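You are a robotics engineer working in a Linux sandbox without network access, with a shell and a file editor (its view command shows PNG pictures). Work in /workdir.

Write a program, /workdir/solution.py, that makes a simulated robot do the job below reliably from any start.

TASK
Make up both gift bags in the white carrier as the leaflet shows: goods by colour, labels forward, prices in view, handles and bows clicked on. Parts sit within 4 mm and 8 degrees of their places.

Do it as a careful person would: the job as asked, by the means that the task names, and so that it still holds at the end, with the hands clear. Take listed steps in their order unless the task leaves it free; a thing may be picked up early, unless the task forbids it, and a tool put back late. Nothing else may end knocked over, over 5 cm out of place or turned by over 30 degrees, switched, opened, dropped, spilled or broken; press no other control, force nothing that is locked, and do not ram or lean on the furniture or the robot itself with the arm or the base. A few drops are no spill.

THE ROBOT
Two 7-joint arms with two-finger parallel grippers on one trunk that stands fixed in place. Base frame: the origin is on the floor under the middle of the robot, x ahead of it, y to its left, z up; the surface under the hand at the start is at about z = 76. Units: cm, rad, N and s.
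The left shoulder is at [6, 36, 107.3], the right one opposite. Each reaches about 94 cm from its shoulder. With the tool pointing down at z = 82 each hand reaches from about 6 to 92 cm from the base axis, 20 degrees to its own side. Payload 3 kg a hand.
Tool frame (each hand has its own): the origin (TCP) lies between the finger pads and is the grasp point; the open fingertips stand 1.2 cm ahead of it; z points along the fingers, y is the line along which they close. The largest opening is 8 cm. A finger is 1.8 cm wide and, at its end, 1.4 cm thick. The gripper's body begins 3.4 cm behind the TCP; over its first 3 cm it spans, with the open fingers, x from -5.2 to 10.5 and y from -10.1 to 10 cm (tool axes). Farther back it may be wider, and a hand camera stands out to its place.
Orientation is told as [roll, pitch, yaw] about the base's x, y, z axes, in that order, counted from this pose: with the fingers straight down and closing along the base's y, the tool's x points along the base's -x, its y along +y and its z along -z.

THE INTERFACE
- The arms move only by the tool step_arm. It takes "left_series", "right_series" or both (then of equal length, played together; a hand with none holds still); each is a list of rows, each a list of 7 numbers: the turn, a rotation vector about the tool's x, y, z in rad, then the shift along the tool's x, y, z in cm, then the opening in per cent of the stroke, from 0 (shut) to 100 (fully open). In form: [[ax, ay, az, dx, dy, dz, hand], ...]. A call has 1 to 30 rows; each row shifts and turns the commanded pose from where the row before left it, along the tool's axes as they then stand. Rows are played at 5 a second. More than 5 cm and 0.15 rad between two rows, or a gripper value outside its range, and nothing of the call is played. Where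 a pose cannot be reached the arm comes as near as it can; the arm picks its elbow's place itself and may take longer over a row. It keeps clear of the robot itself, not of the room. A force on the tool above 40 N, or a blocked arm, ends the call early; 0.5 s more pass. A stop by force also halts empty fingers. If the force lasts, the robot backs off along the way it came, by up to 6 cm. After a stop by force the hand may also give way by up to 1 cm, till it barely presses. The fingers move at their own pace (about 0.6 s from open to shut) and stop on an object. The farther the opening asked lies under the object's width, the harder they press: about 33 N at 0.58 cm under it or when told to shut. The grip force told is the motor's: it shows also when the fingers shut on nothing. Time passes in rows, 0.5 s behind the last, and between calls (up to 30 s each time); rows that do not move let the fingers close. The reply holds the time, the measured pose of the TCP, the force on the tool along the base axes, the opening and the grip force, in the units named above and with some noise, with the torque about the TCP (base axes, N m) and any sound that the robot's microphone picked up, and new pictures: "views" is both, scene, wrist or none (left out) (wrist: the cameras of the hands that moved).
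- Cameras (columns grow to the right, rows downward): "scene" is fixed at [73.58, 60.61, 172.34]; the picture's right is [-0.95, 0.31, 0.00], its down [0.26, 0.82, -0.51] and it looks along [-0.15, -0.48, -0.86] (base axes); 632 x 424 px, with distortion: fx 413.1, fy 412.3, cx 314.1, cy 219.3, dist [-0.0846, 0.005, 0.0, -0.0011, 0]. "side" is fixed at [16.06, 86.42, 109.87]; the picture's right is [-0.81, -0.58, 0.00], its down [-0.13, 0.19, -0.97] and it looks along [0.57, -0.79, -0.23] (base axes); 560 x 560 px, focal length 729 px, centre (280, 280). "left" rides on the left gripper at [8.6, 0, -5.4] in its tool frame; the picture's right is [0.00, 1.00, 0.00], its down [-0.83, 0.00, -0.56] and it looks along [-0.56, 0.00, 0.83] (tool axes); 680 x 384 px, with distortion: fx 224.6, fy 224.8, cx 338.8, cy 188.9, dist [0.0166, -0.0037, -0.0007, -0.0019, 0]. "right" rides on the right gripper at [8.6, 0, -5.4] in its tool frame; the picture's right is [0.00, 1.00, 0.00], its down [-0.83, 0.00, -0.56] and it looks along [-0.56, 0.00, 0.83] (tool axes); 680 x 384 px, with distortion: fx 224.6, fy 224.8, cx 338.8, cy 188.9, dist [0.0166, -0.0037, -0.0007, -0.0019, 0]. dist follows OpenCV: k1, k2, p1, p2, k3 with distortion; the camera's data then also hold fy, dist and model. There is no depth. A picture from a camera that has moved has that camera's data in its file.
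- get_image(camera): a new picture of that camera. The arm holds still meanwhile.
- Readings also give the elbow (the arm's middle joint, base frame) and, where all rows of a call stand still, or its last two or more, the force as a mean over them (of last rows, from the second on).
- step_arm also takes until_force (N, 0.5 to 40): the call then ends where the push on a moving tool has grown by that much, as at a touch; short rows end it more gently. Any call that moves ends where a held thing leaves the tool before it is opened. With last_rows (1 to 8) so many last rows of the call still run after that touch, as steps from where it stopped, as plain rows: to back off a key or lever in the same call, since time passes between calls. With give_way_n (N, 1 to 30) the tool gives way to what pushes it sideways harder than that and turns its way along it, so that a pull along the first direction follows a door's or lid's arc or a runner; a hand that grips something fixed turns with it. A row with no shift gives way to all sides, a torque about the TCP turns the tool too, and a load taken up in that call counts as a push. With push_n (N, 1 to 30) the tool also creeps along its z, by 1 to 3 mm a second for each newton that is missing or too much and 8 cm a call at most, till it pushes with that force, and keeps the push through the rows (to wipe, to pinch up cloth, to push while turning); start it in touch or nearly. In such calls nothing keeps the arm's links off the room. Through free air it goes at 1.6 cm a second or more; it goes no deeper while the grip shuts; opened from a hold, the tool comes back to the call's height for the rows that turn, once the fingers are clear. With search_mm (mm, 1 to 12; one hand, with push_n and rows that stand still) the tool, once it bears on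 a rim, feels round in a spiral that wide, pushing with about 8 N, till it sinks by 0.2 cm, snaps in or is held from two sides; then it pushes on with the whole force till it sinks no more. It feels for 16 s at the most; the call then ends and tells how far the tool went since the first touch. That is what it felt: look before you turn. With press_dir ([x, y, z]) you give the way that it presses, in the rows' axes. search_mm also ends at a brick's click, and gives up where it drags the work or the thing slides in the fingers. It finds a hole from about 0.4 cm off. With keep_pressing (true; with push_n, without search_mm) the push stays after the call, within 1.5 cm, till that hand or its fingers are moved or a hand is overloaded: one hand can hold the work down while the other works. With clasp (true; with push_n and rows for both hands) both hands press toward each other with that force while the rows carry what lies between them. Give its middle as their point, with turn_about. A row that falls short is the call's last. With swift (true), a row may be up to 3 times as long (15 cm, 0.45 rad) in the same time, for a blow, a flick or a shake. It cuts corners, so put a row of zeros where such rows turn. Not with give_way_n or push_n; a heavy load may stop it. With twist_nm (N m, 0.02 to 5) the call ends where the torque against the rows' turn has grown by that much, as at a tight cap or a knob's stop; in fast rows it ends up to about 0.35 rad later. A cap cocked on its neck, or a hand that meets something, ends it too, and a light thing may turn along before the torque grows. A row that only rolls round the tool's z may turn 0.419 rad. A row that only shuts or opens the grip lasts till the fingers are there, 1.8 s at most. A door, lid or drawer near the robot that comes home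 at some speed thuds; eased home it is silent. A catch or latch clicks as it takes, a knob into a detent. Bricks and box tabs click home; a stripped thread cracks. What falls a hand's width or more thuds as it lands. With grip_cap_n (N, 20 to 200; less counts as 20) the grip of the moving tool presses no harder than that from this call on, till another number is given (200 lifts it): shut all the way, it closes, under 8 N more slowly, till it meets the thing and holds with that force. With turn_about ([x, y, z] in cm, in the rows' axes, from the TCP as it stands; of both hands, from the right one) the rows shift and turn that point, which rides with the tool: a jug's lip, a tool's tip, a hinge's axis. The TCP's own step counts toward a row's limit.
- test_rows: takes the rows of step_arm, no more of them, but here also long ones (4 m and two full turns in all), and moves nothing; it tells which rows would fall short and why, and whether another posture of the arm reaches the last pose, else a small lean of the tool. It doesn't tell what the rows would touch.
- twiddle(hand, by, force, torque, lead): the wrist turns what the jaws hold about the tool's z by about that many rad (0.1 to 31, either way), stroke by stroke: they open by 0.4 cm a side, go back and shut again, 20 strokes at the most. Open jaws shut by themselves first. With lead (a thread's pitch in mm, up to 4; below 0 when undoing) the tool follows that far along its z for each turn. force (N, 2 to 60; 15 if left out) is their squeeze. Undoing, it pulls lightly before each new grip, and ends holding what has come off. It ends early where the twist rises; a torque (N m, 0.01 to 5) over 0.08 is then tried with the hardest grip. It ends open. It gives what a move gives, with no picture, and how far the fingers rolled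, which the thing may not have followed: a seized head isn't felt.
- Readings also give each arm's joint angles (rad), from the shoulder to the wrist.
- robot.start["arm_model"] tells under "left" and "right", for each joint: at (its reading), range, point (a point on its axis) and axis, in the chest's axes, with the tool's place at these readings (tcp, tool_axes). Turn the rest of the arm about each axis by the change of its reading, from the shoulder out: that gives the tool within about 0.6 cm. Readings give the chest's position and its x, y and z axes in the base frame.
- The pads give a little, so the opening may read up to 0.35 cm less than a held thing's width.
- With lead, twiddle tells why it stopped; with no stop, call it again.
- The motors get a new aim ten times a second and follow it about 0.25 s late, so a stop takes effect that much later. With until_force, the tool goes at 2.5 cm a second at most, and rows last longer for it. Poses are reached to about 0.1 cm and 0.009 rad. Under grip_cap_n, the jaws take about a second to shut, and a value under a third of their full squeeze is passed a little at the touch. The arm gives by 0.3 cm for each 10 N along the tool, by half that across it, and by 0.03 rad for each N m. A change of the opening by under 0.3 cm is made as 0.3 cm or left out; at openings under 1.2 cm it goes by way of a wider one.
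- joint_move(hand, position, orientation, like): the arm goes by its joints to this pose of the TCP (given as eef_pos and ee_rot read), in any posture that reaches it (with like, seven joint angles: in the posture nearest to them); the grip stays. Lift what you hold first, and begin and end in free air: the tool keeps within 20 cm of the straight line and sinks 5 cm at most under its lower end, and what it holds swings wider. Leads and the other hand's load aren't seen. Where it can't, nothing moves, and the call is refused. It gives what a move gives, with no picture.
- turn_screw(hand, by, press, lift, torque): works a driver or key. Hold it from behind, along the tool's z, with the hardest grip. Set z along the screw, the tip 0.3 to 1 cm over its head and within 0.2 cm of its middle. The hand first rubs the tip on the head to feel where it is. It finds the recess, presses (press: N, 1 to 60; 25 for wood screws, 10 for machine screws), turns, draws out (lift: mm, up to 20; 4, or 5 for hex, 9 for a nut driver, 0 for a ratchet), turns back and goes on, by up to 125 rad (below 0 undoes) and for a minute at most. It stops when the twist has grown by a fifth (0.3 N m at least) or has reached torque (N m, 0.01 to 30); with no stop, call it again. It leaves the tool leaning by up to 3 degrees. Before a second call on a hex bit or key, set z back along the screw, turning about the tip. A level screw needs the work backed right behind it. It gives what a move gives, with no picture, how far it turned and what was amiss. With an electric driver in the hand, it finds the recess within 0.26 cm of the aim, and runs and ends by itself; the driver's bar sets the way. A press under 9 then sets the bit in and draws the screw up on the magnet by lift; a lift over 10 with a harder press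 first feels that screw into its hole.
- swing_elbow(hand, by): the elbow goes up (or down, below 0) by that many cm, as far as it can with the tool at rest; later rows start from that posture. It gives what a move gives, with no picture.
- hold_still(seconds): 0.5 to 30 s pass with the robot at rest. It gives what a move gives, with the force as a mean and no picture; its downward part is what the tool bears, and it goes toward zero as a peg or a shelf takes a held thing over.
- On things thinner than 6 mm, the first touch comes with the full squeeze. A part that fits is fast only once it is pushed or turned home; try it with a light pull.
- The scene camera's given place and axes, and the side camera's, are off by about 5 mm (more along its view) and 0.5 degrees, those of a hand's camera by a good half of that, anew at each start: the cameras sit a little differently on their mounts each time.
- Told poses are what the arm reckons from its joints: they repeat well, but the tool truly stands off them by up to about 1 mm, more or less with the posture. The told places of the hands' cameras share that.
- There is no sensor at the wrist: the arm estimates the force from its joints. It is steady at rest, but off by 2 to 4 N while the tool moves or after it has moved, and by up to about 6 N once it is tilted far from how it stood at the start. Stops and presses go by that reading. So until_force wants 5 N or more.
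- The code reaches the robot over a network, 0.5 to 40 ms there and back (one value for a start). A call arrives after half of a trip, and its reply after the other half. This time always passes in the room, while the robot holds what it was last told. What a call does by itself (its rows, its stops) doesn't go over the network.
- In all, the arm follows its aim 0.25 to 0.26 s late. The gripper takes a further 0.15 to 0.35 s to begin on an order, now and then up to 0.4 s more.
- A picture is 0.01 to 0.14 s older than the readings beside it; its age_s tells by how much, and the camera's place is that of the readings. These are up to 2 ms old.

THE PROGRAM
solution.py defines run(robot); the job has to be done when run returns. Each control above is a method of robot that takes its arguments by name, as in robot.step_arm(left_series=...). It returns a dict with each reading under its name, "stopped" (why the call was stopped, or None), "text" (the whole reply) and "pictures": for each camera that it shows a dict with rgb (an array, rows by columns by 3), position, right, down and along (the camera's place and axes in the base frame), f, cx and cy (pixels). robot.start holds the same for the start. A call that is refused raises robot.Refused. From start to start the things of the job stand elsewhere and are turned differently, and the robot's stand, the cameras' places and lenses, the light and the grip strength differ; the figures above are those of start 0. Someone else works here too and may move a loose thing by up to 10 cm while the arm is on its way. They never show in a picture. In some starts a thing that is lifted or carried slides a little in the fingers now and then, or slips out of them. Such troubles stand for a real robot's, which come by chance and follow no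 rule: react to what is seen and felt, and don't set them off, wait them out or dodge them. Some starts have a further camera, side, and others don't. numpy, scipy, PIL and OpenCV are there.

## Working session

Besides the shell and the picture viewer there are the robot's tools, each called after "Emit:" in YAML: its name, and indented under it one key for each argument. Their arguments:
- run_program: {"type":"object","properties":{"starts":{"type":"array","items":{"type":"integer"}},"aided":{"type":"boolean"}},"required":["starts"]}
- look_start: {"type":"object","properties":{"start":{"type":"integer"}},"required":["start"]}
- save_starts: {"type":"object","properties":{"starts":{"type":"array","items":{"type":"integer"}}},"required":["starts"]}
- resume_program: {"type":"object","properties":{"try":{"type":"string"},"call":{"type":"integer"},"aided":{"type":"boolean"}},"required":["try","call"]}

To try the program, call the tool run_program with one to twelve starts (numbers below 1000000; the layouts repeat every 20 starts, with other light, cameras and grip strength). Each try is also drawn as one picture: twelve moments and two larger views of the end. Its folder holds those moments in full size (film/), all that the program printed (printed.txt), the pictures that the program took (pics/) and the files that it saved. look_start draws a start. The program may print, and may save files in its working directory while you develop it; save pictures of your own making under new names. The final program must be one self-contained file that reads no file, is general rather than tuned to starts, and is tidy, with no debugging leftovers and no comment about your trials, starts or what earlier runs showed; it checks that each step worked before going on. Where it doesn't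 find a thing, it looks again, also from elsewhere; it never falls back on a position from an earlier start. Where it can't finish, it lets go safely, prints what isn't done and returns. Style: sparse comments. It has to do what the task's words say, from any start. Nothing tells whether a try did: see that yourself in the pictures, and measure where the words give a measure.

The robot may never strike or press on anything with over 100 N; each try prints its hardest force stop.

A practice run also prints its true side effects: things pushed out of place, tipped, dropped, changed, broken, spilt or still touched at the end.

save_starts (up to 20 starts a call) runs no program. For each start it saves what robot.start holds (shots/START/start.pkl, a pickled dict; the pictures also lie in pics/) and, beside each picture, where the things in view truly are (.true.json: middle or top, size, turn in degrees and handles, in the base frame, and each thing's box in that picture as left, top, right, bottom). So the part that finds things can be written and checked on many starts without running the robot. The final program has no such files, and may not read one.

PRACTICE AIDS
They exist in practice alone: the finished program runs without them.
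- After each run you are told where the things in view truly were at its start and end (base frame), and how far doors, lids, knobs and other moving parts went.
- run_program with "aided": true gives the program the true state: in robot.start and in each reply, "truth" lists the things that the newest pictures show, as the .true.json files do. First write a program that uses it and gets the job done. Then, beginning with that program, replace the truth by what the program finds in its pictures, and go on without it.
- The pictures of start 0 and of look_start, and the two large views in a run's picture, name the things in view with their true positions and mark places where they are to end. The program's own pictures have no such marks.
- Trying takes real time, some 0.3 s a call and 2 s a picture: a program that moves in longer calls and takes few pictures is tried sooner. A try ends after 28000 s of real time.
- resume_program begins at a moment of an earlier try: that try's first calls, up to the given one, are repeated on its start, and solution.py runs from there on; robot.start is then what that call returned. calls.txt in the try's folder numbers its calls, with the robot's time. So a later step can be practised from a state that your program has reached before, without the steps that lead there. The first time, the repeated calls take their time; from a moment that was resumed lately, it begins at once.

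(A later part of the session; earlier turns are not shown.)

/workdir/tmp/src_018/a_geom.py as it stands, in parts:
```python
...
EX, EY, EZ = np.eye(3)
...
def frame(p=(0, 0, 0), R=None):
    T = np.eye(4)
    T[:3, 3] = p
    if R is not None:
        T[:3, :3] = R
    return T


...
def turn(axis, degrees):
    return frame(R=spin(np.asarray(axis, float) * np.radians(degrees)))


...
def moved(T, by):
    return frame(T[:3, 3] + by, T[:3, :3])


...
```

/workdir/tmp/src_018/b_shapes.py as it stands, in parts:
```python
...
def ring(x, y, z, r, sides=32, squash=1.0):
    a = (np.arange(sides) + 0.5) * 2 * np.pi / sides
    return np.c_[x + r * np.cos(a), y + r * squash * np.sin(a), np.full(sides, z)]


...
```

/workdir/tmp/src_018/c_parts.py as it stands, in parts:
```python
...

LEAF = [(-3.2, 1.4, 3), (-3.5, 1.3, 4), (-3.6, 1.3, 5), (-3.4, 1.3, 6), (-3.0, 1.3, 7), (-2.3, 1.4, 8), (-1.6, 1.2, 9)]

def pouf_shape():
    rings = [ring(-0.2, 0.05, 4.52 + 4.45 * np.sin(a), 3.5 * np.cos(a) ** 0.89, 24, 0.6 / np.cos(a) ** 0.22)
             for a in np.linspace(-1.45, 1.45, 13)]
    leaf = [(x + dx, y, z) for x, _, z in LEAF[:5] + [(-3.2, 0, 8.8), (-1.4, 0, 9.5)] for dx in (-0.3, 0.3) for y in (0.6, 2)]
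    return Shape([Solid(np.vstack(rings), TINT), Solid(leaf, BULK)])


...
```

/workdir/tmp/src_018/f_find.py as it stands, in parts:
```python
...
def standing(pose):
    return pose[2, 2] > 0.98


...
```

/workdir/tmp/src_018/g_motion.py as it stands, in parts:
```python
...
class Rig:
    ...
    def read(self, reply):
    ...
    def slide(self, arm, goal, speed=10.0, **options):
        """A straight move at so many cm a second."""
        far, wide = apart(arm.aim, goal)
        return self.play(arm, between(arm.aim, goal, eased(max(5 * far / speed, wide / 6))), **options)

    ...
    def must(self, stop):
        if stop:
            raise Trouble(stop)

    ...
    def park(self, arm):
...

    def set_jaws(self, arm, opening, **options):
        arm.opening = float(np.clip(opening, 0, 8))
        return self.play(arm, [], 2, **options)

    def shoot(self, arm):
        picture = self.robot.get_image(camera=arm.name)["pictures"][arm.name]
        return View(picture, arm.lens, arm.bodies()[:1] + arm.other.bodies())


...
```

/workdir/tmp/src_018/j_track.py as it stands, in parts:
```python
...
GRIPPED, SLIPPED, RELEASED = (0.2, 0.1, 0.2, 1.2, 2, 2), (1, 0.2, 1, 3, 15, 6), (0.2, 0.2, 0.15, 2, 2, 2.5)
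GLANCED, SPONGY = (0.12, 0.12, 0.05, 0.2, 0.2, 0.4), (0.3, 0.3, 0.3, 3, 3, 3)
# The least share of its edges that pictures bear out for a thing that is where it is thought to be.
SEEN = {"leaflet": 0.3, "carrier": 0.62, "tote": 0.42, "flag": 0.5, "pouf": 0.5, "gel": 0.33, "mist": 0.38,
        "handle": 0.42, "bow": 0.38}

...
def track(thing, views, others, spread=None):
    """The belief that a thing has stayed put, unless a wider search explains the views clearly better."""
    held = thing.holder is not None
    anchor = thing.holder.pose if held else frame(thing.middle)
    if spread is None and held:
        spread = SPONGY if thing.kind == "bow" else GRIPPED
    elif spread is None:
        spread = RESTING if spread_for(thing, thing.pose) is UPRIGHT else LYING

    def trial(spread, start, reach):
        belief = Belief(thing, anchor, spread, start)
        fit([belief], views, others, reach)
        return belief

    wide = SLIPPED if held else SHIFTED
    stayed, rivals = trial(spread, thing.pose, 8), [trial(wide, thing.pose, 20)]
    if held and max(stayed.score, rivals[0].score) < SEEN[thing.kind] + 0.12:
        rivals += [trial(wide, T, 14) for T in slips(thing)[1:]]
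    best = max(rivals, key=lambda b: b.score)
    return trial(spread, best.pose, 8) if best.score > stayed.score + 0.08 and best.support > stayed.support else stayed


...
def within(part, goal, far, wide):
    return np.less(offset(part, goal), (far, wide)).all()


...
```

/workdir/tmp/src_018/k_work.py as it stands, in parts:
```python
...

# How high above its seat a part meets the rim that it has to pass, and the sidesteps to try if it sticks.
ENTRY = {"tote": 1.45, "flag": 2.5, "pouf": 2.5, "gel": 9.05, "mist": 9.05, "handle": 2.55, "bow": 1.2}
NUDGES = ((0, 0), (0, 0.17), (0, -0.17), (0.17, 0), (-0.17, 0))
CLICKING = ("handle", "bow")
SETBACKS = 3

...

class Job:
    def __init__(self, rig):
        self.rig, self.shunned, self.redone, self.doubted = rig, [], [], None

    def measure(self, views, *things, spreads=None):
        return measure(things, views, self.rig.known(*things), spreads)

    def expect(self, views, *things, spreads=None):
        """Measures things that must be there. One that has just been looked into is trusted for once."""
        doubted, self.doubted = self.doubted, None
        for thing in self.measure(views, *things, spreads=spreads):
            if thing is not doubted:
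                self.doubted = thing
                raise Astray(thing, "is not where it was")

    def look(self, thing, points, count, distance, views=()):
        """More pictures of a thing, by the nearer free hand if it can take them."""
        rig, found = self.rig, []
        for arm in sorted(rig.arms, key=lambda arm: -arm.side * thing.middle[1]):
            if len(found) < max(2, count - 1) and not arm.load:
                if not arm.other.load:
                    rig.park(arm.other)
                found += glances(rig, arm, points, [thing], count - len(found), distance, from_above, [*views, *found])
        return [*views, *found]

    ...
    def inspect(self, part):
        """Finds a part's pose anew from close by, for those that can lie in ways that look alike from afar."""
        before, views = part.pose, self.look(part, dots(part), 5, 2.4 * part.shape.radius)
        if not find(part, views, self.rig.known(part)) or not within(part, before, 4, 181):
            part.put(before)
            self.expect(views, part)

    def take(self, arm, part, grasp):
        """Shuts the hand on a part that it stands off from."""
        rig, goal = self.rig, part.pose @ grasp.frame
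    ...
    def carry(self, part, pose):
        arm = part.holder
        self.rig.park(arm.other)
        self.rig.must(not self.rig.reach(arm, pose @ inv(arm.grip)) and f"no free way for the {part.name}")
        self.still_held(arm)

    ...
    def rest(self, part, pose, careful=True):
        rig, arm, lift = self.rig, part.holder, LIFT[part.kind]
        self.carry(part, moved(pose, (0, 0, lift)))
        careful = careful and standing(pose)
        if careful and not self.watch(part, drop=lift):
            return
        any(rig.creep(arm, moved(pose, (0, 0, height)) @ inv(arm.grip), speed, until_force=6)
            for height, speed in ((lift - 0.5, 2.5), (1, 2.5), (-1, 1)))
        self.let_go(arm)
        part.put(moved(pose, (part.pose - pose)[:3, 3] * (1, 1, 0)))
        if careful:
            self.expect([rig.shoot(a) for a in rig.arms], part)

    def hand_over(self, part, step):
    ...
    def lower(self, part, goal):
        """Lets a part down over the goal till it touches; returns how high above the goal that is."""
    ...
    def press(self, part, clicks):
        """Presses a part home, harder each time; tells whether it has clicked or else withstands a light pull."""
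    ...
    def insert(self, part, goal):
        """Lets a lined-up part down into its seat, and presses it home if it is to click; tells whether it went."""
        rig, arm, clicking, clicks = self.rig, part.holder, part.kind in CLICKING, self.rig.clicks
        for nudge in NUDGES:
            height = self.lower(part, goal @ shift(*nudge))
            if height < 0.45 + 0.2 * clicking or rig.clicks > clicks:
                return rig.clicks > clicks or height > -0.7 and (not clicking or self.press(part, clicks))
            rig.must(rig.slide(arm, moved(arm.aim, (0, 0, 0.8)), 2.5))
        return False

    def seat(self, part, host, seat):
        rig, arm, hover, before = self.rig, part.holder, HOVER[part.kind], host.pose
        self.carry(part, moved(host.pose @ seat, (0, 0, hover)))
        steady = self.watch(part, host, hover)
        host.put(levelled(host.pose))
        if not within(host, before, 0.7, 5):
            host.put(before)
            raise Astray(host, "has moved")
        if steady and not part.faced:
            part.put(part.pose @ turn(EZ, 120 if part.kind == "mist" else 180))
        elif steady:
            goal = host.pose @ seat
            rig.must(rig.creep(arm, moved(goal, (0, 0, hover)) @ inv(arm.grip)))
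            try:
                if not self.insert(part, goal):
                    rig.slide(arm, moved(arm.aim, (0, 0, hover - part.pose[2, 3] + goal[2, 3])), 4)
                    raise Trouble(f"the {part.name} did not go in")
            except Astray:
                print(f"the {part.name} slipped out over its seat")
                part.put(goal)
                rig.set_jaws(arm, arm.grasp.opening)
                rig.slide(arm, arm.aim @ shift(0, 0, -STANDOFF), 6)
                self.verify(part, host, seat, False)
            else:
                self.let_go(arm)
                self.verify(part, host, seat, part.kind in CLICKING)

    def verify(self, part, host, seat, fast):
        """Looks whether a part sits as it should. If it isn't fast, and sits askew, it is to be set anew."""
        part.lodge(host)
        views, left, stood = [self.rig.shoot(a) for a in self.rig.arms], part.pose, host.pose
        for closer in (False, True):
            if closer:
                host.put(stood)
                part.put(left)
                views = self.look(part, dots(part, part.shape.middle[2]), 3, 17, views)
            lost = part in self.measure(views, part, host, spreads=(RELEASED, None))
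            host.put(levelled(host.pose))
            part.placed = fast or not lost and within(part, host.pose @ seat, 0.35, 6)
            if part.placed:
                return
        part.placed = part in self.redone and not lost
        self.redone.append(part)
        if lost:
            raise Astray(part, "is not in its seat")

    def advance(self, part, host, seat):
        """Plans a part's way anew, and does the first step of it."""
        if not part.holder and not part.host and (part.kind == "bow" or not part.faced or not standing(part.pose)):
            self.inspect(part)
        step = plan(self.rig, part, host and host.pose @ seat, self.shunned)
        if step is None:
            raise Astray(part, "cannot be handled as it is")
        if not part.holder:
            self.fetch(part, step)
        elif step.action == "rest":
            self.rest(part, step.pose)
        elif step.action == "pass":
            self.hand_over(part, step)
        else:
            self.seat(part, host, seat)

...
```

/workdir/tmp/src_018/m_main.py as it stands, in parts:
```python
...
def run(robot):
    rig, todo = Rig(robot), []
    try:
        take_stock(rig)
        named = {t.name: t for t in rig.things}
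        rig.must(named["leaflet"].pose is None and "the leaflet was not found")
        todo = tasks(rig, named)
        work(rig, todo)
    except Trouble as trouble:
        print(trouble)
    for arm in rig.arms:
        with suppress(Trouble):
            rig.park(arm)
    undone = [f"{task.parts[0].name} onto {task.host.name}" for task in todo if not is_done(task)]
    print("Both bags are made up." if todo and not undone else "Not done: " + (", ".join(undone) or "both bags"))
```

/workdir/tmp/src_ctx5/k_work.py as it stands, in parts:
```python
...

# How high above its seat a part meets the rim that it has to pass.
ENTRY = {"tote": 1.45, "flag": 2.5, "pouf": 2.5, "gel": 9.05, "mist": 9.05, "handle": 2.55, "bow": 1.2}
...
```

```bash
cd /workdir && cat > tmp/ed.py <<'EOF'
def sub(f,a,b,n=1):
    f='/workdir/src/'+f; s=open(f).read(); assert a in s,(f,a); open(f,'w').write(s.replace(a,b,n))
EOF
python - <<'EOF'
exec(open('tmp/ed.py').read())
sub('g_motion.py','''    def set_jaws(self''','''    def clear(self, arm):
        """Sends the other hand home; this one goes first if it is in the way."""
        return self.park(arm.other) or self.park(arm) and self.park(arm.other)

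    def set_jaws(self''')
sub('k_work.py','''                    rig.park(arm.other)
                found''','''                    rig.clear(arm)
                found''')
sub('k_work.py','''        rig.park(arm.other)
        self.stand_off''','''        rig.clear(arm)
        self.stand_off''')
sub('k_work.py','''        self.rig.park(arm.other)
''','''        self.rig.clear(arm)
''')
sub('m_main.py','''            rig.park(arm)
''','''            rig.clear(arm)
''')
sub('k_work.py','''# How high above its seat a part meets the rim that it has to pass, and the sidesteps to try if it sticks.''','''# How high above its seat a part meets the rim that it has to pass.''')
sub('k_work.py','''NUDGES = ((0, 0), (0, 0.17), (0, -0.17), (0.17, 0), (-0.17, 0))
''','')
sub('k_work.py','''class Job:
    def __init__(self, rig):
        self.rig, self.shunned, self.redone, self.doubted = rig, [], [], None
''','''def sidesteps(kind):
    """The small changes of place to try in turn for a part that sticks; the first and the last are none."""
    along, across = ([frame(s * 0.17 * axis) for s in (1, -1)] for axis in (EX, EY))
    about = [turn(EZ, s * (1.3 if kind in ("tote", "handle") else 4)) for s in (1, -1)]
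    return [np.eye(4), *across, *(about if kind == "bow" else along), *(across if kind == "bow" else about), np.eye(4)]


class Job:
    def __init__(self, rig):
        self.rig, self.shunned, self.redone, self.doubted, self.inspected = rig, [], [], None, None
''')
s=open('src/k_work.py').read()
a=s.index('        rig, arm, clicking, clicks = self.rig'); b=s.index('    def seat(self')
s=s[:a]+'''        rig, arm, clicks, least = self.rig, part.holder, self.rig.clicks, np.inf
        for sidestep in sidesteps(part.kind):
            if np.isfinite(least):
                rig.must(rig.slide(arm, moved(arm.aim, (0, 0, 0.8)), 2.5))
            height = self.lower(part, goal @ sidestep)
            if height < 0.45 or rig.clicks > clicks:
                break
            if height < least - 0.12:
                least, goal = height, goal @ sidestep
        if part.kind in CLICKING:
            return rig.clicks > clicks or -0.7 < height < 0.95 and self.press(part, clicks)
        return -0.7 < height < 0.45

'''+s[b:]
open('src/k_work.py','w').write(s)
sub('k_work.py','''            self.expect(views, part)

    def take''','''            self.expect(views, part)
        self.inspected = part.pose

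    def take''')
sub('k_work.py','''        if not part.holder and not part.host and (part.kind == "bow" or not part.faced or not standing(part.pose)):
''','''        vague = part.kind == "bow" or not part.faced or not standing(part.pose)
        if vague and not (part.holder or part.host) and part.pose is not self.inspected:
''')
sub('k_work.py','''            self.expect([rig.shoot(a) for a in rig.arms], part)
            self.take(taker''','''            self.expect([rig.shoot(a) for a in rig.arms], part, spreads=[GLANCED])
            self.take(taker''')
sub('k_work.py','within(part, host.pose @ seat, 0.35, 6)','within(part, host.pose @ seat, 0.3 if part.kind == "pouf" else 0.7, 6)')
sub('k_work.py','SETBACKS = 3','SETBACKS = 4')
sub('j_track.py','"bow": 0.38}','"bow": 0.3}')
sub('j_track.py','''        spread = SPONGY if thing.kind == "bow" else GRIPPED''','''        spread = {"bow": SPONGY, "pouf": ROUNDED}.get(thing.kind, GRIPPED)''')
sub('j_track.py','''GLANCED, SPONGY = (0.12, 0.12, 0.05, 0.2, 0.2, 0.4), (0.3, 0.3, 0.3, 3, 3, 3)''','''GLANCED, SPONGY, ROUNDED = (0.12, 0.12, 0.05, 0.2, 0.2, 0.4), (0.3, 0.3, 0.3, 3, 3, 3), (0.2, 0.1, 0.2, 0.8, 0.8, 1.2)''')
sub('j_track.py','SEEN[thing.kind] + 0.12:','max(0.48, SEEN[thing.kind] + 0.12):')
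sub('c_parts.py','''LEAF = [(-3.2, 1.4, 3), (-3.5, 1.3, 4), (-3.6, 1.3, 5), (-3.4, 1.3, 6), (-3.0, 1.3, 7), (-2.3, 1.4, 8), (-1.6, 1.2, 9)]''','''LEAF = [(-3.05, 1.4, 3), (-3.35, 1.3, 4), (-3.45, 1.3, 5), (-3.25, 1.3, 6), (-2.85, 1.3, 7), (-2.15, 1.4, 8), (-1.45, 1.2, 9)]''')
sub('c_parts.py','ring(-0.2, 0.05,','ring(-0.05, 0.05,')
sub('c_parts.py','[(-3.2, 0, 8.8), (-1.4, 0, 9.5)]','[(-3.05, 0, 8.8), (-1.25, 0, 9.5)]')
EOF
./build.sh dev
```

```text
2307 solution.py
```

Emit:
run_program:
  starts: [81,82,84,86,87,88,91,92,94,96,97,98]
  aided: true

```text
start 81: the program ran to its end; ended at 1874 s after 799 calls; force stops 0; side effects: citrus handle on the floor; picture: runs/019_start81/film.png
truly, at the start (base frame, cm): white bag carrier middle [74.0, -1.0, 77.2], turned -90.0 degrees; purple gift tote middle [77.4, 37.7, 81.5], turned -90.0 degrees; violet shower gel middle [61.8, -42.9, 85.3], turned -90.0 degrees; violet body mist middle [83.8, -21.6, 86.5], turned -97.0 degrees; purple rose pouf middle [61.1, 22.7, 81.4], turned -90.0 degrees; price flag middle [75.7, 22.0, 81.5], turned -90.0 degrees; orange gift tote middle [63.6, 37.7, 81.5], turned -90.0 degrees; citrus shower gel middle [70.0, -42.9, 85.3], turned -90.0 degrees; citrus body mist middle [59.3, -33.7, 86.5], turned 50.0 degrees; orange rose pouf middle [68.7, 22.7, 81.4], turned -90.0 degrees; price flag middle [81.2, 22.0, 81.5], turned -90.0 degrees; purple tote handle middle [79.8, -33.5, 85.0], turned -90.0 degrees; purple clip bow middle [57.3, -21.5, 77.9], turned 78.0 degrees; orange tote handle middle [85.3, -33.5, 85.0], turned -90.0 degrees; orange clip bow middle [67.3, -24.2, 78.8], turned -97.0 degrees; water glass middle [60.0, -63.3, 81.3], turned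 -90.0 degrees
truly, at the end (base frame, cm): white bag carrier middle [74.0, -1.0, 77.2], turned -90.0 degrees; purple gift tote middle [73.9, 7.8, 81.7], turned -90.0 degrees; violet shower gel middle [76.7, 10.4, 85.9], turned -87.0 degrees; violet body mist middle [73.4, -19.7, 78.9], turned -90.0 degrees; purple rose pouf middle [71.3, 9.7, 86.1], turned -90.0 degrees; price flag middle [69.6, -14.3, 86.2], turned -90.0 degrees; orange gift tote middle [74.0, -9.8, 81.7], turned -90.0 degrees; citrus shower gel middle [76.7, -7.1, 85.9], turned -91.0 degrees; citrus body mist middle [76.6, -13.5, 87.1], turned -91.0 degrees; orange rose pouf middle [71.5, -7.9, 86.1], turned -90.0 degrees; price flag middle [69.3, 3.4, 86.2], turned -90.0 degrees; purple tote handle middle [73.9, 7.8, 91.8], turned -90.0 degrees; purple clip bow middle [73.9, 7.8, 102.2], turned -89.0 degrees; orange tote handle middle [23.1, -19.5, 2.8], turned 44.0 degrees; orange clip bow middle [63.6, -25.1, 79.3], turned 0.0 degrees; empty gift bag back handle middle [71.5, -69.8, 100.7], turned -88.0 degrees
the purple gel has moved
the purple gel is not where it was
the purple mist cannot be handled as it is
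the purple mist cannot be handled as it is
the purple mist cannot be handled as it is
the purple mist cannot be handled as it is
the purple mist cannot be handled as it is
the purple mist cannot be handled as it is
the purple mist cannot be handled as it is
the purple mist cannot be handled as it is
the purple mist cannot be handled as it is
the purple mist cannot be handled as it is
the pose was not reached
the pose was not reached
the pose was not reached
the pose was not reached
the pose was not reached
the orange handle is not where it was
the orange handle was not found
Not done: purple mist onto purple tote, orange handle onto orange tote, orange bow onto orange handle
real 2716s calls 799

start 82: the program ran to its end; ended at 1800 s after 824 calls; force stops 0; side effects: none; picture: runs/019_start82/film.png
truly, at the start (base frame, cm): white bag carrier middle [79.0, 4.0, 77.2], turned -90.0 degrees; purple gift tote middle [80.7, 44.6, 81.5], turned -87.0 degrees; violet shower gel middle [68.2, -35.2, 85.3], turned -2.0 degrees; violet body mist middle [75.0, -29.4, 86.5], turned -90.0 degrees; purple rose pouf middle [65.3, 20.6, 80.6], turned -160.0 degrees; price flag middle [79.9, 28.9, 81.5], turned -87.0 degrees; orange gift tote middle [66.9, 43.8, 81.5], turned -87.0 degrees; citrus shower gel middle [75.0, -37.9, 85.3], turned -90.0 degrees; citrus body mist middle [80.5, -22.1, 86.5], turned -8.0 degrees; orange rose pouf middle [72.9, 29.2, 81.4], turned -87.0 degrees; price flag middle [85.4, 29.2, 81.5], turned -87.0 degrees; purple tote handle middle [84.8, -28.5, 85.0], turned -90.0 degrees; purple clip bow middle [63.4, -16.6, 78.1], turned 36.0 degrees; orange tote handle middle [90.3, -28.5, 85.0], turned -90.0 degrees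; orange clip bow middle [72.5, -17.7, 78.8], turned -128.0 degrees; water glass middle [65.0, -58.3, 81.3], turned -90.0 degrees
truly, at the end (base frame, cm): white bag carrier middle [79.0, 4.0, 77.2], turned -90.0 degrees; purple gift tote middle [79.0, 12.7, 81.7], turned -90.0 degrees; violet shower gel middle [81.5, 15.3, 85.9], turned -91.0 degrees; violet body mist middle [81.6, 9.0, 87.1], turned -90.0 degrees; purple rose pouf middle [76.4, 14.4, 86.1], turned -90.0 degrees; price flag middle [74.5, -9.0, 86.2], turned -90.0 degrees; orange gift tote middle [79.2, -4.7, 81.7], turned -90.0 degrees; citrus shower gel middle [81.9, -1.9, 85.9], turned -90.0 degrees; citrus body mist middle [81.7, -8.3, 87.1], turned -89.0 degrees; orange rose pouf middle [76.6, -2.8, 86.1], turned -92.0 degrees; price flag middle [74.5, 8.2, 86.2], turned -91.0 degrees; purple tote handle middle [79.0, 12.7, 91.8], turned -90.0 degrees; purple clip bow middle [79.0, 12.7, 102.2], turned -92.0 degrees; orange tote handle middle [79.2, -4.7, 91.8], turned -90.0 degrees; orange clip bow middle [79.1, -4.7, 102.2], turned -89.0 degrees; water glass middle [65.0, -58.3, 81.3], turned -90.0 degrees
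stopped in row 5 (left hand): the held thing left the tool; the commanded pose is now the measured one
the flag slipped out of the hand
the purple mist has moved
the orange mist is not where it was
the orange mist is not where it was
Both bags are made up.
real 2708s calls 824

start 84: the program ran to its end; ended at 1271 s after 601 calls; force stops 0; side effects: none; picture: runs/019_start84/film.png
truly, at the start (base frame, cm): white bag carrier middle [71.5, -1.1, 77.2], turned -88.0 degrees; purple gift tote middle [77.4, 37.7, 81.5], turned -90.0 degrees; violet shower gel middle [63.8, -42.2, 85.3], turned -90.0 degrees; violet body mist middle [69.4, -32.6, 86.5], turned -162.0 degrees; purple rose pouf middle [61.1, 22.7, 81.4], turned -90.0 degrees; price flag middle [75.7, 22.0, 81.5], turned -90.0 degrees; orange gift tote middle [63.6, 37.7, 81.5], turned -90.0 degrees; citrus shower gel middle [72.0, -42.2, 85.3], turned -90.0 degrees; citrus body mist middle [60.8, -33.3, 86.5], turned -52.0 degrees; orange rose pouf middle [68.7, 22.7, 81.4], turned -90.0 degrees; price flag middle [81.2, 22.0, 81.5], turned -90.0 degrees; purple tote handle middle [81.7, -32.7, 85.0], turned -90.0 degrees; purple clip bow middle [60.7, -25.4, 78.6], turned -74.0 degrees; orange tote handle middle [87.2, -32.7, 85.0], turned -90.0 degrees; orange clip bow middle [74.4, -24.9, 78.8], turned 99.0 degrees; 25 dollar hang tag middle [58.8, 58.7, 76.0], turned 177.0 degrees
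truly, at the end (base frame, cm): white bag carrier middle [71.5, -1.1, 77.2], turned -88.0 degrees; purple gift tote middle [71.3, 7.8, 81.7], turned -88.0 degrees; violet shower gel middle [73.9, 10.7, 85.9], turned -87.0 degrees; violet body mist middle [74.1, 4.2, 87.1], turned -90.0 degrees; purple rose pouf middle [68.7, 9.6, 86.1], turned -88.0 degrees; price flag middle [67.9, -14.5, 86.2], turned -88.0 degrees; orange gift tote middle [71.9, -9.9, 81.7], turned -88.0 degrees; citrus shower gel middle [74.5, -7.2, 85.9], turned -90.0 degrees; citrus body mist middle [74.6, -13.6, 87.1], turned -88.0 degrees; orange rose pouf middle [69.4, -8.1, 86.1], turned -89.0 degrees; price flag middle [66.8, 3.2, 86.2], turned -88.0 degrees; purple tote handle middle [71.3, 7.8, 91.8], turned -88.0 degrees; purple clip bow middle [71.3, 7.8, 102.2], turned -86.0 degrees; orange tote handle middle [71.9, -9.9, 91.8], turned -88.0 degrees; orange clip bow middle [71.9, -9.9, 102.2], turned -88.0 degrees; water glass middle [60.0, -63.3, 81.3], turned -90.0 degrees
the orange tote is not where it was
the orange tote is not where it was
the orange gel is not where it was
Both bags are made up.
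real 2108s calls 601

start 86: the program ran to its end; ended at 1578 s after 707 calls; force stops 0; side effects: none; picture: runs/019_start86/film.png
truly, at the start (base frame, cm): white bag carrier middle [74.0, 9.0, 77.2], turned -90.0 degrees; purple gift tote middle [77.4, 47.7, 81.5], turned -90.0 degrees; violet shower gel middle [59.8, -32.2, 85.3], turned -8.0 degrees; violet body mist middle [70.2, -24.2, 86.5], turned -86.0 degrees; purple rose pouf middle [61.1, 32.7, 81.4], turned -90.0 degrees; price flag middle [75.7, 32.0, 81.5], turned -90.0 degrees; orange gift tote middle [63.6, 47.7, 81.5], turned -90.0 degrees; citrus shower gel middle [74.2, -31.0, 85.3], turned 18.0 degrees; citrus body mist middle [60.2, -24.1, 86.5], turned 110.0 degrees; orange rose pouf middle [68.7, 32.7, 81.4], turned -90.0 degrees; price flag middle [81.2, 32.0, 81.5], turned -90.0 degrees; purple tote handle middle [79.9, -22.6, 85.0], turned -86.0 degrees; purple clip bow middle [60.7, -8.2, 77.6], turned -102.0 degrees; orange tote handle middle [85.4, -22.2, 85.0], turned -86.0 degrees; orange clip bow middle [69.5, -15.2, 80.9], turned -86.0 degrees; bottle board middle [72.9, -23.1, 78.4], turned -86.0 degrees
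truly, at the end (base frame, cm): white bag carrier middle [74.0, 9.0, 77.2], turned -90.0 degrees; purple gift tote middle [74.1, 17.7, 81.7], turned -90.0 degrees; violet shower gel middle [76.8, 20.2, 85.9], turned -88.0 degrees; violet body mist middle [76.8, 14.0, 87.1], turned -89.0 degrees; purple rose pouf middle [61.5, 32.2, 79.8], turned -148.0 degrees; price flag middle [69.9, -4.3, 86.2], turned -90.0 degrees; orange gift tote middle [74.1, 0.1, 81.7], turned -90.0 degrees; citrus shower gel middle [76.7, 2.8, 85.9], turned -94.0 degrees; citrus body mist middle [76.8, -3.5, 87.1], turned -88.0 degrees; orange rose pouf middle [71.7, 2.0, 86.1], turned -91.0 degrees; price flag middle [69.4, 13.3, 86.2], turned -90.0 degrees; purple tote handle middle [74.1, 17.7, 91.8], turned -90.0 degrees; purple clip bow middle [74.1, 17.7, 102.2], turned -88.0 degrees; orange tote handle middle [74.1, 0.1, 91.8], turned -90.0 degrees; orange clip bow middle [74.1, 0.1, 102.2], turned -90.0 degrees; empty gift bag back handle middle [71.5, -59.8, 100.7], turned -88.0 degrees
stopped in row 5 (left hand): the held thing left the tool; the commanded pose is now the measured one
the purple pouf slipped out of the hand
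stopped in row 5 (left hand): the held thing left the tool; the commanded pose is now the measured one
the purple pouf slipped out of the hand
the purple pouf was not found
the purple pouf cannot be handled as it is
the purple pouf cannot be handled as it is
the purple pouf cannot be handled as it is
the purple pouf cannot be handled as it is
the purple pouf cannot be handled as it is
Not done: purple pouf onto purple tote
real 2337s calls 707

start 87: the program ran to its end; ended at 1207 s after 576 calls; force stops 0; side effects: none; picture: runs/019_start87/film.png
truly, at the start (base frame, cm): white bag carrier middle [78.7, -1.1, 77.2], turned -87.0 degrees; purple gift tote middle [82.4, 37.7, 81.5], turned -90.0 degrees; violet shower gel middle [64.1, -41.2, 85.3], turned -169.0 degrees; violet body mist middle [75.0, -34.4, 86.5], turned -90.0 degrees; purple rose pouf middle [66.1, 22.7, 81.4], turned -90.0 degrees; price flag middle [80.7, 22.0, 81.5], turned -90.0 degrees; orange gift tote middle [68.0, 41.1, 81.5], turned 71.0 degrees; citrus shower gel middle [78.0, -43.3, 85.3], turned -22.0 degrees; citrus body mist middle [66.8, -34.4, 86.5], turned -90.0 degrees; orange rose pouf middle [64.7, 14.6, 80.6], turned -87.0 degrees; price flag middle [86.2, 22.0, 81.5], turned -90.0 degrees; purple tote handle middle [84.8, -33.5, 85.0], turned -90.0 degrees; purple clip bow middle [63.7, -17.8, 77.7], turned -123.0 degrees; orange tote handle middle [90.3, -33.5, 85.0], turned -90.0 degrees; orange clip bow middle [69.5, -29.2, 79.0], turned -67.0 degrees; water glass middle [65.0, -63.3, 81.3], turned -90.0 degrees
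truly, at the end (base frame, cm): white bag carrier middle [78.7, -1.1, 77.2], turned -87.0 degrees; purple gift tote middle [78.2, 7.7, 81.7], turned -87.0 degrees; violet shower gel middle [80.7, 10.5, 85.9], turned -87.0 degrees; violet body mist middle [80.9, 4.1, 87.1], turned -87.0 degrees; purple rose pouf middle [75.6, 9.5, 86.1], turned -88.0 degrees; price flag middle [75.2, -14.3, 86.2], turned -87.0 degrees; orange gift tote middle [79.2, -9.7, 81.7], turned -87.0 degrees; citrus shower gel middle [81.8, -6.8, 85.9], turned -87.0 degrees; citrus body mist middle [81.9, -13.2, 87.1], turned -85.0 degrees; orange rose pouf middle [76.5, -8.1, 86.1], turned -87.0 degrees; price flag middle [74.1, 3.0, 86.2], turned -88.0 degrees; purple tote handle middle [78.2, 7.7, 91.8], turned -87.0 degrees; purple clip bow middle [78.1, 7.7, 102.2], turned -86.0 degrees; orange tote handle middle [79.2, -9.7, 91.8], turned -87.0 degrees; orange clip bow middle [79.2, -9.7, 102.2], turned -86.0 degrees; water glass middle [65.0, -63.3, 81.3], turned -90.0 degrees
Both bags are made up.
real 2033s calls 576

start 88: the program ran to its end; ended at 1237 s after 587 calls; force stops 0; side effects: none; picture: runs/019_start88/film.png
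truly, at the start (base frame, cm): white bag carrier middle [79.0, 4.0, 77.2], turned -90.0 degrees; purple gift tote middle [82.4, 42.7, 81.5], turned -90.0 degrees; violet shower gel middle [66.8, -37.9, 85.3], turned -90.0 degrees; violet body mist middle [77.1, -29.3, 86.5], turned 154.0 degrees; purple rose pouf middle [66.1, 27.7, 81.4], turned -90.0 degrees; price flag middle [80.7, 27.0, 81.5], turned -90.0 degrees; orange gift tote middle [68.6, 42.7, 81.5], turned -90.0 degrees; citrus shower gel middle [75.0, -37.9, 85.3], turned -90.0 degrees; citrus body mist middle [66.8, -29.4, 86.5], turned -90.0 degrees; orange rose pouf middle [73.7, 27.7, 81.4], turned -90.0 degrees; price flag middle [86.2, 27.0, 81.5], turned -90.0 degrees; purple tote handle middle [84.8, -28.5, 85.0], turned -90.0 degrees; purple clip bow middle [63.9, -16.6, 78.1], turned 44.0 degrees; orange tote handle middle [90.3, -28.5, 85.0], turned -90.0 degrees; orange clip bow middle [77.1, -17.3, 78.8], turned 120.0 degrees; bag board middle [75.5, 36.5, 77.5], turned -90.0 degrees
truly, at the end (base frame, cm): white bag carrier middle [79.0, 4.0, 77.2], turned -90.0 degrees; purple gift tote middle [79.1, 12.7, 81.7], turned -90.0 degrees; violet shower gel middle [81.6, 15.3, 85.9], turned -90.0 degrees; violet body mist middle [81.6, 9.1, 87.1], turned -89.0 degrees; purple rose pouf middle [76.7, 14.7, 86.1], turned -92.0 degrees; price flag middle [74.4, -9.1, 86.2], turned -90.0 degrees; orange gift tote middle [79.0, -4.7, 81.7], turned -90.0 degrees; citrus shower gel middle [81.7, -1.9, 85.9], turned -88.0 degrees; citrus body mist middle [81.6, -8.5, 87.1], turned -91.0 degrees; orange rose pouf middle [76.6, -2.9, 86.1], turned -90.0 degrees; price flag middle [74.4,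 8.3, 86.2], turned -90.0 degrees; purple tote handle middle [79.1, 12.7, 91.8], turned -91.0 degrees; purple clip bow middle [79.1, 12.7, 102.2], turned -92.0 degrees; orange tote handle middle [79.0, -4.7, 91.8], turned -90.0 degrees; orange clip bow middle [79.0, -4.7, 102.2], turned -90.0 degrees; water glass middle [65.0, -58.3, 81.3], turned -90.0 degrees
the orange bow did not go in
Both bags are made up.
real 2194s calls 587

start 91: the program ran to its end; ended at 1738 s after 768 calls; force stops 0; side effects: none; picture: runs/019_start91/film.png
truly, at the start (base frame, cm): white bag carrier middle [71.4, 4.2, 77.2], turned -92.0 degrees; purple gift tote middle [77.4, 42.7, 81.5], turned -90.0 degrees; violet shower gel middle [61.8, -37.9, 85.3], turned -90.0 degrees; violet body mist middle [90.4, -3.5, 78.3], turned 178.0 degrees; purple rose pouf middle [61.1, 27.7, 81.4], turned -90.0 degrees; price flag middle [75.7, 27.0, 81.5], turned -90.0 degrees; orange gift tote middle [63.6, 42.7, 81.5], turned -90.0 degrees; citrus shower gel middle [70.0, -37.9, 85.3], turned -90.0 degrees; citrus body mist middle [61.8, -29.4, 86.5], turned -90.0 degrees; orange rose pouf middle [68.7, 27.7, 81.4], turned -90.0 degrees; price flag middle [81.2, 27.0, 81.5], turned -90.0 degrees; purple tote handle middle [79.8, -28.5, 85.0], turned -90.0 degrees; purple clip bow middle [56.9, -12.2, 77.5], turned 99.0 degrees; orange tote handle middle [85.3, -28.5, 85.0], turned -90.0 degrees; orange clip bow middle [59.2, -21.7, 78.7], turned -80.0 degrees; bag board middle [70.5, 36.5, 77.5], turned -90.0 degrees
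truly, at the end (base frame, cm): white bag carrier middle [71.4, 4.2, 77.2], turned -92.0 degrees; purple gift tote middle [71.8, 13.0, 81.7], turned -92.0 degrees; violet shower gel middle [74.6, 15.5, 85.9], turned -89.0 degrees; violet body mist middle [90.4, -3.5, 78.3], turned 178.0 degrees; purple rose pouf middle [69.3, 15.0, 86.1], turned -92.0 degrees; price flag middle [66.5, -8.7, 86.2], turned -92.0 degrees; orange gift tote middle [71.2, -4.5, 81.7], turned -92.0 degrees; citrus shower gel middle [73.9, -1.8, 85.9], turned -90.0 degrees; citrus body mist middle [73.6, -8.3, 87.1], turned -94.0 degrees; orange rose pouf middle [68.8, -2.4, 86.1], turned -93.0 degrees; price flag middle [67.4, 8.7, 86.2], turned -92.0 degrees; purple tote handle middle [71.8, 13.0, 91.8], turned -91.0 degrees; purple clip bow middle [71.7, 13.0, 102.2], turned -90.0 degrees; orange tote handle middle [71.2, -4.5, 91.8], turned -91.0 degrees; orange clip bow middle [71.2, -4.5, 102.2], turned -89.0 degrees; empty gift bag back handle middle [71.5, -64.8, 100.7], turned -88.0 degrees
the purple mist could not be taken
the purple mist could not be taken
the purple mist could not be taken
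the purple mist could not be taken
the purple mist could not be taken
the purple mist cannot be handled as it is
the purple mist cannot be handled as it is
the purple mist cannot be handled as it is
the purple mist cannot be handled as it is
the purple mist cannot be handled as it is
the purple mist cannot be handled as it is
the purple mist cannot be handled as it is
the purple mist cannot be handled as it is
the purple mist cannot be handled as it is
the purple mist cannot be handled as it is
Not done: purple mist onto purple tote
real 2531s calls 768

start 92: the program ran to its end; ended at 1037 s after 493 calls; force stops 0; side effects: none; picture: runs/019_start92/film.png
truly, at the start (base frame, cm): white bag carrier middle [77.4, 4.4, 77.2], turned -90.0 degrees; purple gift tote middle [82.4, 42.7, 81.5], turned -90.0 degrees; violet shower gel middle [66.8, -37.6, 85.3], turned -94.0 degrees; violet body mist middle [81.1, -29.7, 86.5], turned -91.0 degrees; purple rose pouf middle [66.1, 27.7, 81.4], turned -90.0 degrees; price flag middle [80.7, 27.0, 81.5], turned -90.0 degrees; orange gift tote middle [68.6, 42.7, 81.5], turned -90.0 degrees; citrus shower gel middle [75.0, -38.1, 85.3], turned -94.0 degrees; citrus body mist middle [69.3, -30.5, 86.5], turned -3.0 degrees; orange rose pouf middle [73.7, 27.7, 81.4], turned -90.0 degrees; price flag middle [86.2, 27.0, 81.5], turned -90.0 degrees; purple tote handle middle [85.4, -29.3, 85.0], turned -94.0 degrees; purple clip bow middle [67.9, -20.0, 80.9], turned -94.0 degrees; orange tote handle middle [90.9, -29.7, 85.0], turned -94.0 degrees; orange clip bow middle [78.0, -23.4, 78.8], turned 48.0 degrees; water glass middle [65.0, -58.3, 81.3], turned -90.0 degrees
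truly, at the end (base frame, cm): white bag carrier middle [77.4, 4.4, 77.2], turned -90.0 degrees; purple gift tote middle [77.5, 13.1, 81.7], turned -90.0 degrees; violet shower gel middle [80.2, 15.8, 85.9], turned -88.0 degrees; violet body mist middle [80.0, 9.4, 87.1], turned -90.0 degrees; purple rose pouf middle [75.0, 15.0, 86.1], turned -91.0 degrees; price flag middle [72.8, -8.7, 86.2], turned -90.0 degrees; orange gift tote middle [77.5, -4.3, 81.7], turned -90.0 degrees; citrus shower gel middle [80.1, -1.8, 85.9], turned -93.0 degrees; citrus body mist middle [80.0, -8.0, 87.1], turned -89.0 degrees; orange rose pouf middle [75.0, -2.4, 86.1], turned -92.0 degrees; price flag middle [72.9, 8.7, 86.2], turned -91.0 degrees; purple tote handle middle [77.5, 13.1, 91.8], turned -89.0 degrees; purple clip bow middle [77.4, 13.1, 102.2], turned -87.0 degrees; orange tote handle middle [77.5, -4.3, 91.8], turned -91.0 degrees; orange clip bow middle [77.5, -4.3, 102.2], turned -92.0 degrees; water glass middle [65.0, -58.3, 81.3], turned -90.0 degrees
Both bags are made up.
real 1816s calls 493

start 94: the program ran to its end; ended at 1215 s after 598 calls; force stops 0; side effects: none; picture: runs/019_start94/film.png
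truly, at the start (base frame, cm): white bag carrier middle [79.6, -10.2, 77.2], turned -92.0 degrees; purple gift tote middle [82.4, 27.7, 81.5], turned -90.0 degrees; violet shower gel middle [66.8, -52.9, 85.3], turned -90.0 degrees; violet body mist middle [76.9, -45.8, 86.5], turned 8.0 degrees; purple rose pouf middle [66.1, 12.7, 81.4], turned -90.0 degrees; price flag middle [80.7, 12.0, 81.5], turned -90.0 degrees; orange gift tote middle [68.6, 27.7, 81.5], turned -90.0 degrees; citrus shower gel middle [75.0, -52.9, 85.3], turned -90.0 degrees; citrus body mist middle [66.8, -44.4, 86.5], turned -90.0 degrees; orange rose pouf middle [73.7, 12.7, 81.4], turned -90.0 degrees; price flag middle [86.2, 12.0, 81.5], turned -90.0 degrees; purple tote handle middle [84.8, -43.5, 85.0], turned -90.0 degrees; purple clip bow middle [61.5, -34.0, 77.8], turned -114.0 degrees; orange tote handle middle [90.3, -43.5, 85.0], turned -90.0 degrees; orange clip bow middle [75.0, -35.3, 80.9], turned -90.0 degrees; bag board middle [75.5, 21.5, 77.5], turned -90.0 degrees
truly, at the end (base frame, cm): white bag carrier middle [79.6, -10.2, 77.2], turned -92.0 degrees; purple gift tote middle [80.1, -1.4, 81.7], turned -92.0 degrees; violet shower gel middle [82.9, 0.9, 85.9], turned -89.0 degrees; violet body mist middle [82.5, -5.1, 87.1], turned -92.0 degrees; purple rose pouf middle [77.7, 0.6, 86.1], turned -92.0 degrees; price flag middle [74.5, -23.2, 86.2], turned -92.0 degrees; orange gift tote middle [79.2, -18.9, 81.7], turned -92.0 degrees; citrus shower gel middle [82.0, -16.3, 85.9], turned -93.0 degrees; citrus body mist middle [81.5, -22.6, 87.1], turned -92.0 degrees; orange rose pouf middle [76.7, -17.0, 86.1], turned -91.0 degrees; price flag middle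 [75.2, -5.7, 86.2], turned -92.0 degrees; purple tote handle middle [80.1, -1.4, 91.8], turned -92.0 degrees; purple clip bow middle [80.0, -1.4, 102.2], turned -93.0 degrees; orange tote handle middle [79.2, -18.9, 91.8], turned -92.0 degrees; orange clip bow middle [79.2, -18.9, 102.2], turned -90.0 degrees; 25 dollar hang tag middle [63.8, 48.7, 76.0], turned 177.0 degrees
Both bags are made up.
real 2094s calls 598

start 96: the program ran to its end; ended at 1262 s after 594 calls; force stops 0; side effects: none; picture: runs/019_start96/film.png
truly, at the start (base frame, cm): white bag carrier middle [79.0, -11.0, 77.2], turned -90.0 degrees; purple gift tote middle [82.4, 27.7, 81.5], turned -90.0 degrees; violet shower gel middle [66.8, -52.9, 85.3], turned -90.0 degrees; violet body mist middle [79.9, -44.2, 86.5], turned -137.0 degrees; purple rose pouf middle [64.0, 6.4, 80.6], turned 178.0 degrees; price flag middle [80.7, 12.0, 81.5], turned -90.0 degrees; orange gift tote middle [68.6, 27.7, 81.5], turned -90.0 degrees; citrus shower gel middle [75.0, -52.9, 85.3], turned -90.0 degrees; citrus body mist middle [66.8, -44.4, 86.5], turned -90.0 degrees; orange rose pouf middle [73.7, 12.7, 81.4], turned -90.0 degrees; price flag middle [86.2, 12.0, 81.5], turned -90.0 degrees; purple tote handle middle [84.8, -43.5, 85.0], turned -90.0 degrees; purple clip bow middle [63.3, -34.1, 78.4], turned -129.0 degrees; orange tote handle middle [90.3, -43.5, 85.0], turned -90.0 degrees; orange clip bow middle [76.3, -31.2, 78.5], turned 167.0 degrees; bag board middle [75.5, 21.5, 77.5], turned -90.0 degrees
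truly, at the end (base frame, cm): white bag carrier middle [79.0, -11.0, 77.2], turned -90.0 degrees; purple gift tote middle [78.9, -2.3, 81.7], turned -90.0 degrees; violet shower gel middle [81.6, 0.4, 85.9], turned -91.0 degrees; violet body mist middle [81.6, -6.1, 87.1], turned -90.0 degrees; purple rose pouf middle [76.4, -0.5, 86.1], turned -90.0 degrees; price flag middle [74.4, -24.2, 86.2], turned -89.0 degrees; orange gift tote middle [79.0, -19.8, 81.7], turned -89.0 degrees; citrus shower gel middle [81.6, -17.0, 85.9], turned -90.0 degrees; citrus body mist middle [81.5, -23.4, 87.1], turned -87.0 degrees; orange rose pouf middle [76.4, -18.0, 86.1], turned -89.0 degrees; price flag middle [74.4, -6.7, 86.2], turned -91.0 degrees; purple tote handle middle [78.9, -2.3, 91.8], turned -90.0 degrees; purple clip bow middle [78.9, -2.3, 102.2], turned -88.0 degrees; orange tote handle middle [79.0, -19.8, 91.8], turned -89.0 degrees; orange clip bow middle [79.0, -19.8, 102.2], turned -88.0 degrees; 25 dollar hang tag middle [63.8, 48.7, 76.0], turned 177.0 degrees
Both bags are made up.
real 2151s calls 594

start 97: the program ran to its end; ended at 936 s after 453 calls; force stops 0; side effects: none; picture: runs/019_start97/film.png
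truly, at the start (base frame, cm): white bag carrier middle [74.0, -6.0, 77.2], turned -90.0 degrees; purple gift tote middle [77.4, 32.7, 81.5], turned -90.0 degrees; violet shower gel middle [62.1, -47.9, 85.3], turned -88.0 degrees; violet body mist middle [69.9, -39.0, 86.5], turned -88.0 degrees; purple rose pouf middle [61.1, 17.7, 81.4], turned -90.0 degrees; price flag middle [75.7, 17.0, 81.5], turned -90.0 degrees; orange gift tote middle [63.6, 32.7, 81.5], turned -90.0 degrees; citrus shower gel middle [70.3, -47.5, 85.3], turned -88.0 degrees; citrus body mist middle [61.7, -39.4, 86.5], turned -88.0 degrees; orange rose pouf middle [68.7, 17.7, 81.4], turned -90.0 degrees; price flag middle [81.2, 17.0, 81.5], turned -90.0 degrees; purple tote handle middle [79.7, -37.7, 85.0], turned -88.0 degrees; purple clip bow middle [61.3, -25.5, 78.3], turned 175.0 degrees; orange tote handle middle [85.2, -37.5, 85.0], turned -88.0 degrees; orange clip bow middle [69.5, -29.9, 80.9], turned -88.0 degrees; bag board middle [70.5, 26.5, 77.5], turned -90.0 degrees
truly, at the end (base frame, cm): white bag carrier middle [74.0, -6.0, 77.2], turned -90.0 degrees; purple gift tote middle [74.0, 2.7, 81.7], turned -90.0 degrees; violet shower gel middle [76.6, 5.6, 85.9], turned -87.0 degrees; violet body mist middle [76.7, -1.0, 87.1], turned -91.0 degrees; purple rose pouf middle [71.5, 4.6, 86.1], turned -89.0 degrees; price flag middle [69.7, -19.0, 86.2], turned -90.0 degrees; orange gift tote middle [73.9, -14.7, 81.7], turned -90.0 degrees; citrus shower gel middle [76.6, -11.9, 85.9], turned -89.0 degrees; citrus body mist middle [76.4, -18.3, 87.1], turned -91.0 degrees; orange rose pouf middle [71.4, -12.8, 86.1], turned -89.0 degrees; price flag middle [69.4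, -1.7, 86.2], turned -90.0 degrees; purple tote handle middle [74.1, 2.7, 91.8], turned -90.0 degrees; purple clip bow middle [74.0, 2.7, 102.2], turned -89.0 degrees; orange tote handle middle [73.9, -14.7, 91.8], turned -90.0 degrees; orange clip bow middle [73.9, -14.7, 102.2], turned -90.0 degrees; 25 dollar hang tag middle [58.8, 53.7, 76.0], turned 177.0 degrees
Both bags are made up.
real 1647s calls 453

start 98: the program ran to its end; ended at 1729 s after 753 calls; force stops 0; side effects: none; picture: runs/019_start98/film.png
truly, at the start (base frame, cm): white bag carrier middle [73.9, -11.0, 77.2], turned -90.0 degrees; purple gift tote middle [77.4, 27.7, 81.5], turned -90.0 degrees; violet shower gel middle [62.7, -53.0, 85.3], turned -93.0 degrees; violet body mist middle [75.9, -44.8, 86.5], turned 146.0 degrees; purple rose pouf middle [63.7, 22.7, 81.4], turned -175.0 degrees; price flag middle [75.7, 12.0, 81.5], turned -90.0 degrees; orange gift tote middle [63.5, 34.7, 81.5], turned -90.0 degrees; citrus shower gel middle [74.1, -53.2, 85.3], turned 131.0 degrees; citrus body mist middle [63.0, -44.5, 86.5], turned -93.0 degrees; orange rose pouf middle [61.5, 5.1, 80.6], turned 78.0 degrees; price flag middle [81.2, 12.0, 81.5], turned -90.0 degrees; purple tote handle middle [81.1, -44.4, 85.0], turned -93.0 degrees; purple clip bow middle [59.3, -34.3, 78.0], turned 71.0 degrees; orange tote handle middle [86.6, -44.7, 85.0], turned -93.0 degrees; orange clip bow middle [71.6, -35.8, 80.9], turned -93.0 degrees; gift bag leaflet middle [89.2, 10.0, 90.8], turned -90.0 degrees
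truly, at the end (base frame, cm): white bag carrier middle [73.9, -11.0, 77.2], turned -90.0 degrees; purple gift tote middle [73.8, -2.1, 81.7], turned -90.0 degrees; violet shower gel middle [76.4, 0.6, 85.9], turned -88.0 degrees; violet body mist middle [76.4, -5.8, 87.1], turned -90.0 degrees; purple rose pouf middle [68.5, 11.8, 80.0], turned -38.0 degrees; price flag middle [69.2, -24.1, 86.2], turned -89.0 degrees; orange gift tote middle [73.8, -19.7, 81.7], turned -90.0 degrees; citrus shower gel middle [76.4, -16.9, 85.9], turned -91.0 degrees; citrus body mist middle [76.2, -23.4, 87.1], turned -90.0 degrees; orange rose pouf middle [71.1, -17.8, 86.1], turned -92.0 degrees; price flag middle [69.2, -6.5, 86.2], turned -90.0 degrees; purple tote handle middle [73.8, -2.1, 91.8], turned -90.0 degrees; purple clip bow middle [73.8, -2.1, 102.2], turned -89.0 degrees; orange tote handle middle [73.8, -19.7, 91.8], turned -90.0 degrees; orange clip bow middle [73.7, -19.7, 102.2], turned -92.0 degrees; 25 dollar hang tag middle [58.8, 48.7, 76.0], turned 177.0 degrees
the orange pouf is not where it was
stopped in row 8 (left hand): the held thing left the tool; the commanded pose is now the measured one
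the purple pouf slipped out of the hand
the purple pouf could not be taken
the purple pouf cannot be handled as it is
the purple pouf could not be taken
the purple pouf cannot be handled as it is
the purple pouf cannot be handled as it is
the purple pouf cannot be handled as it is
the purple pouf cannot be handled as it is
the purple pouf cannot be handled as it is
Not done: purple pouf onto purple tote
real 2491s calls 753
```

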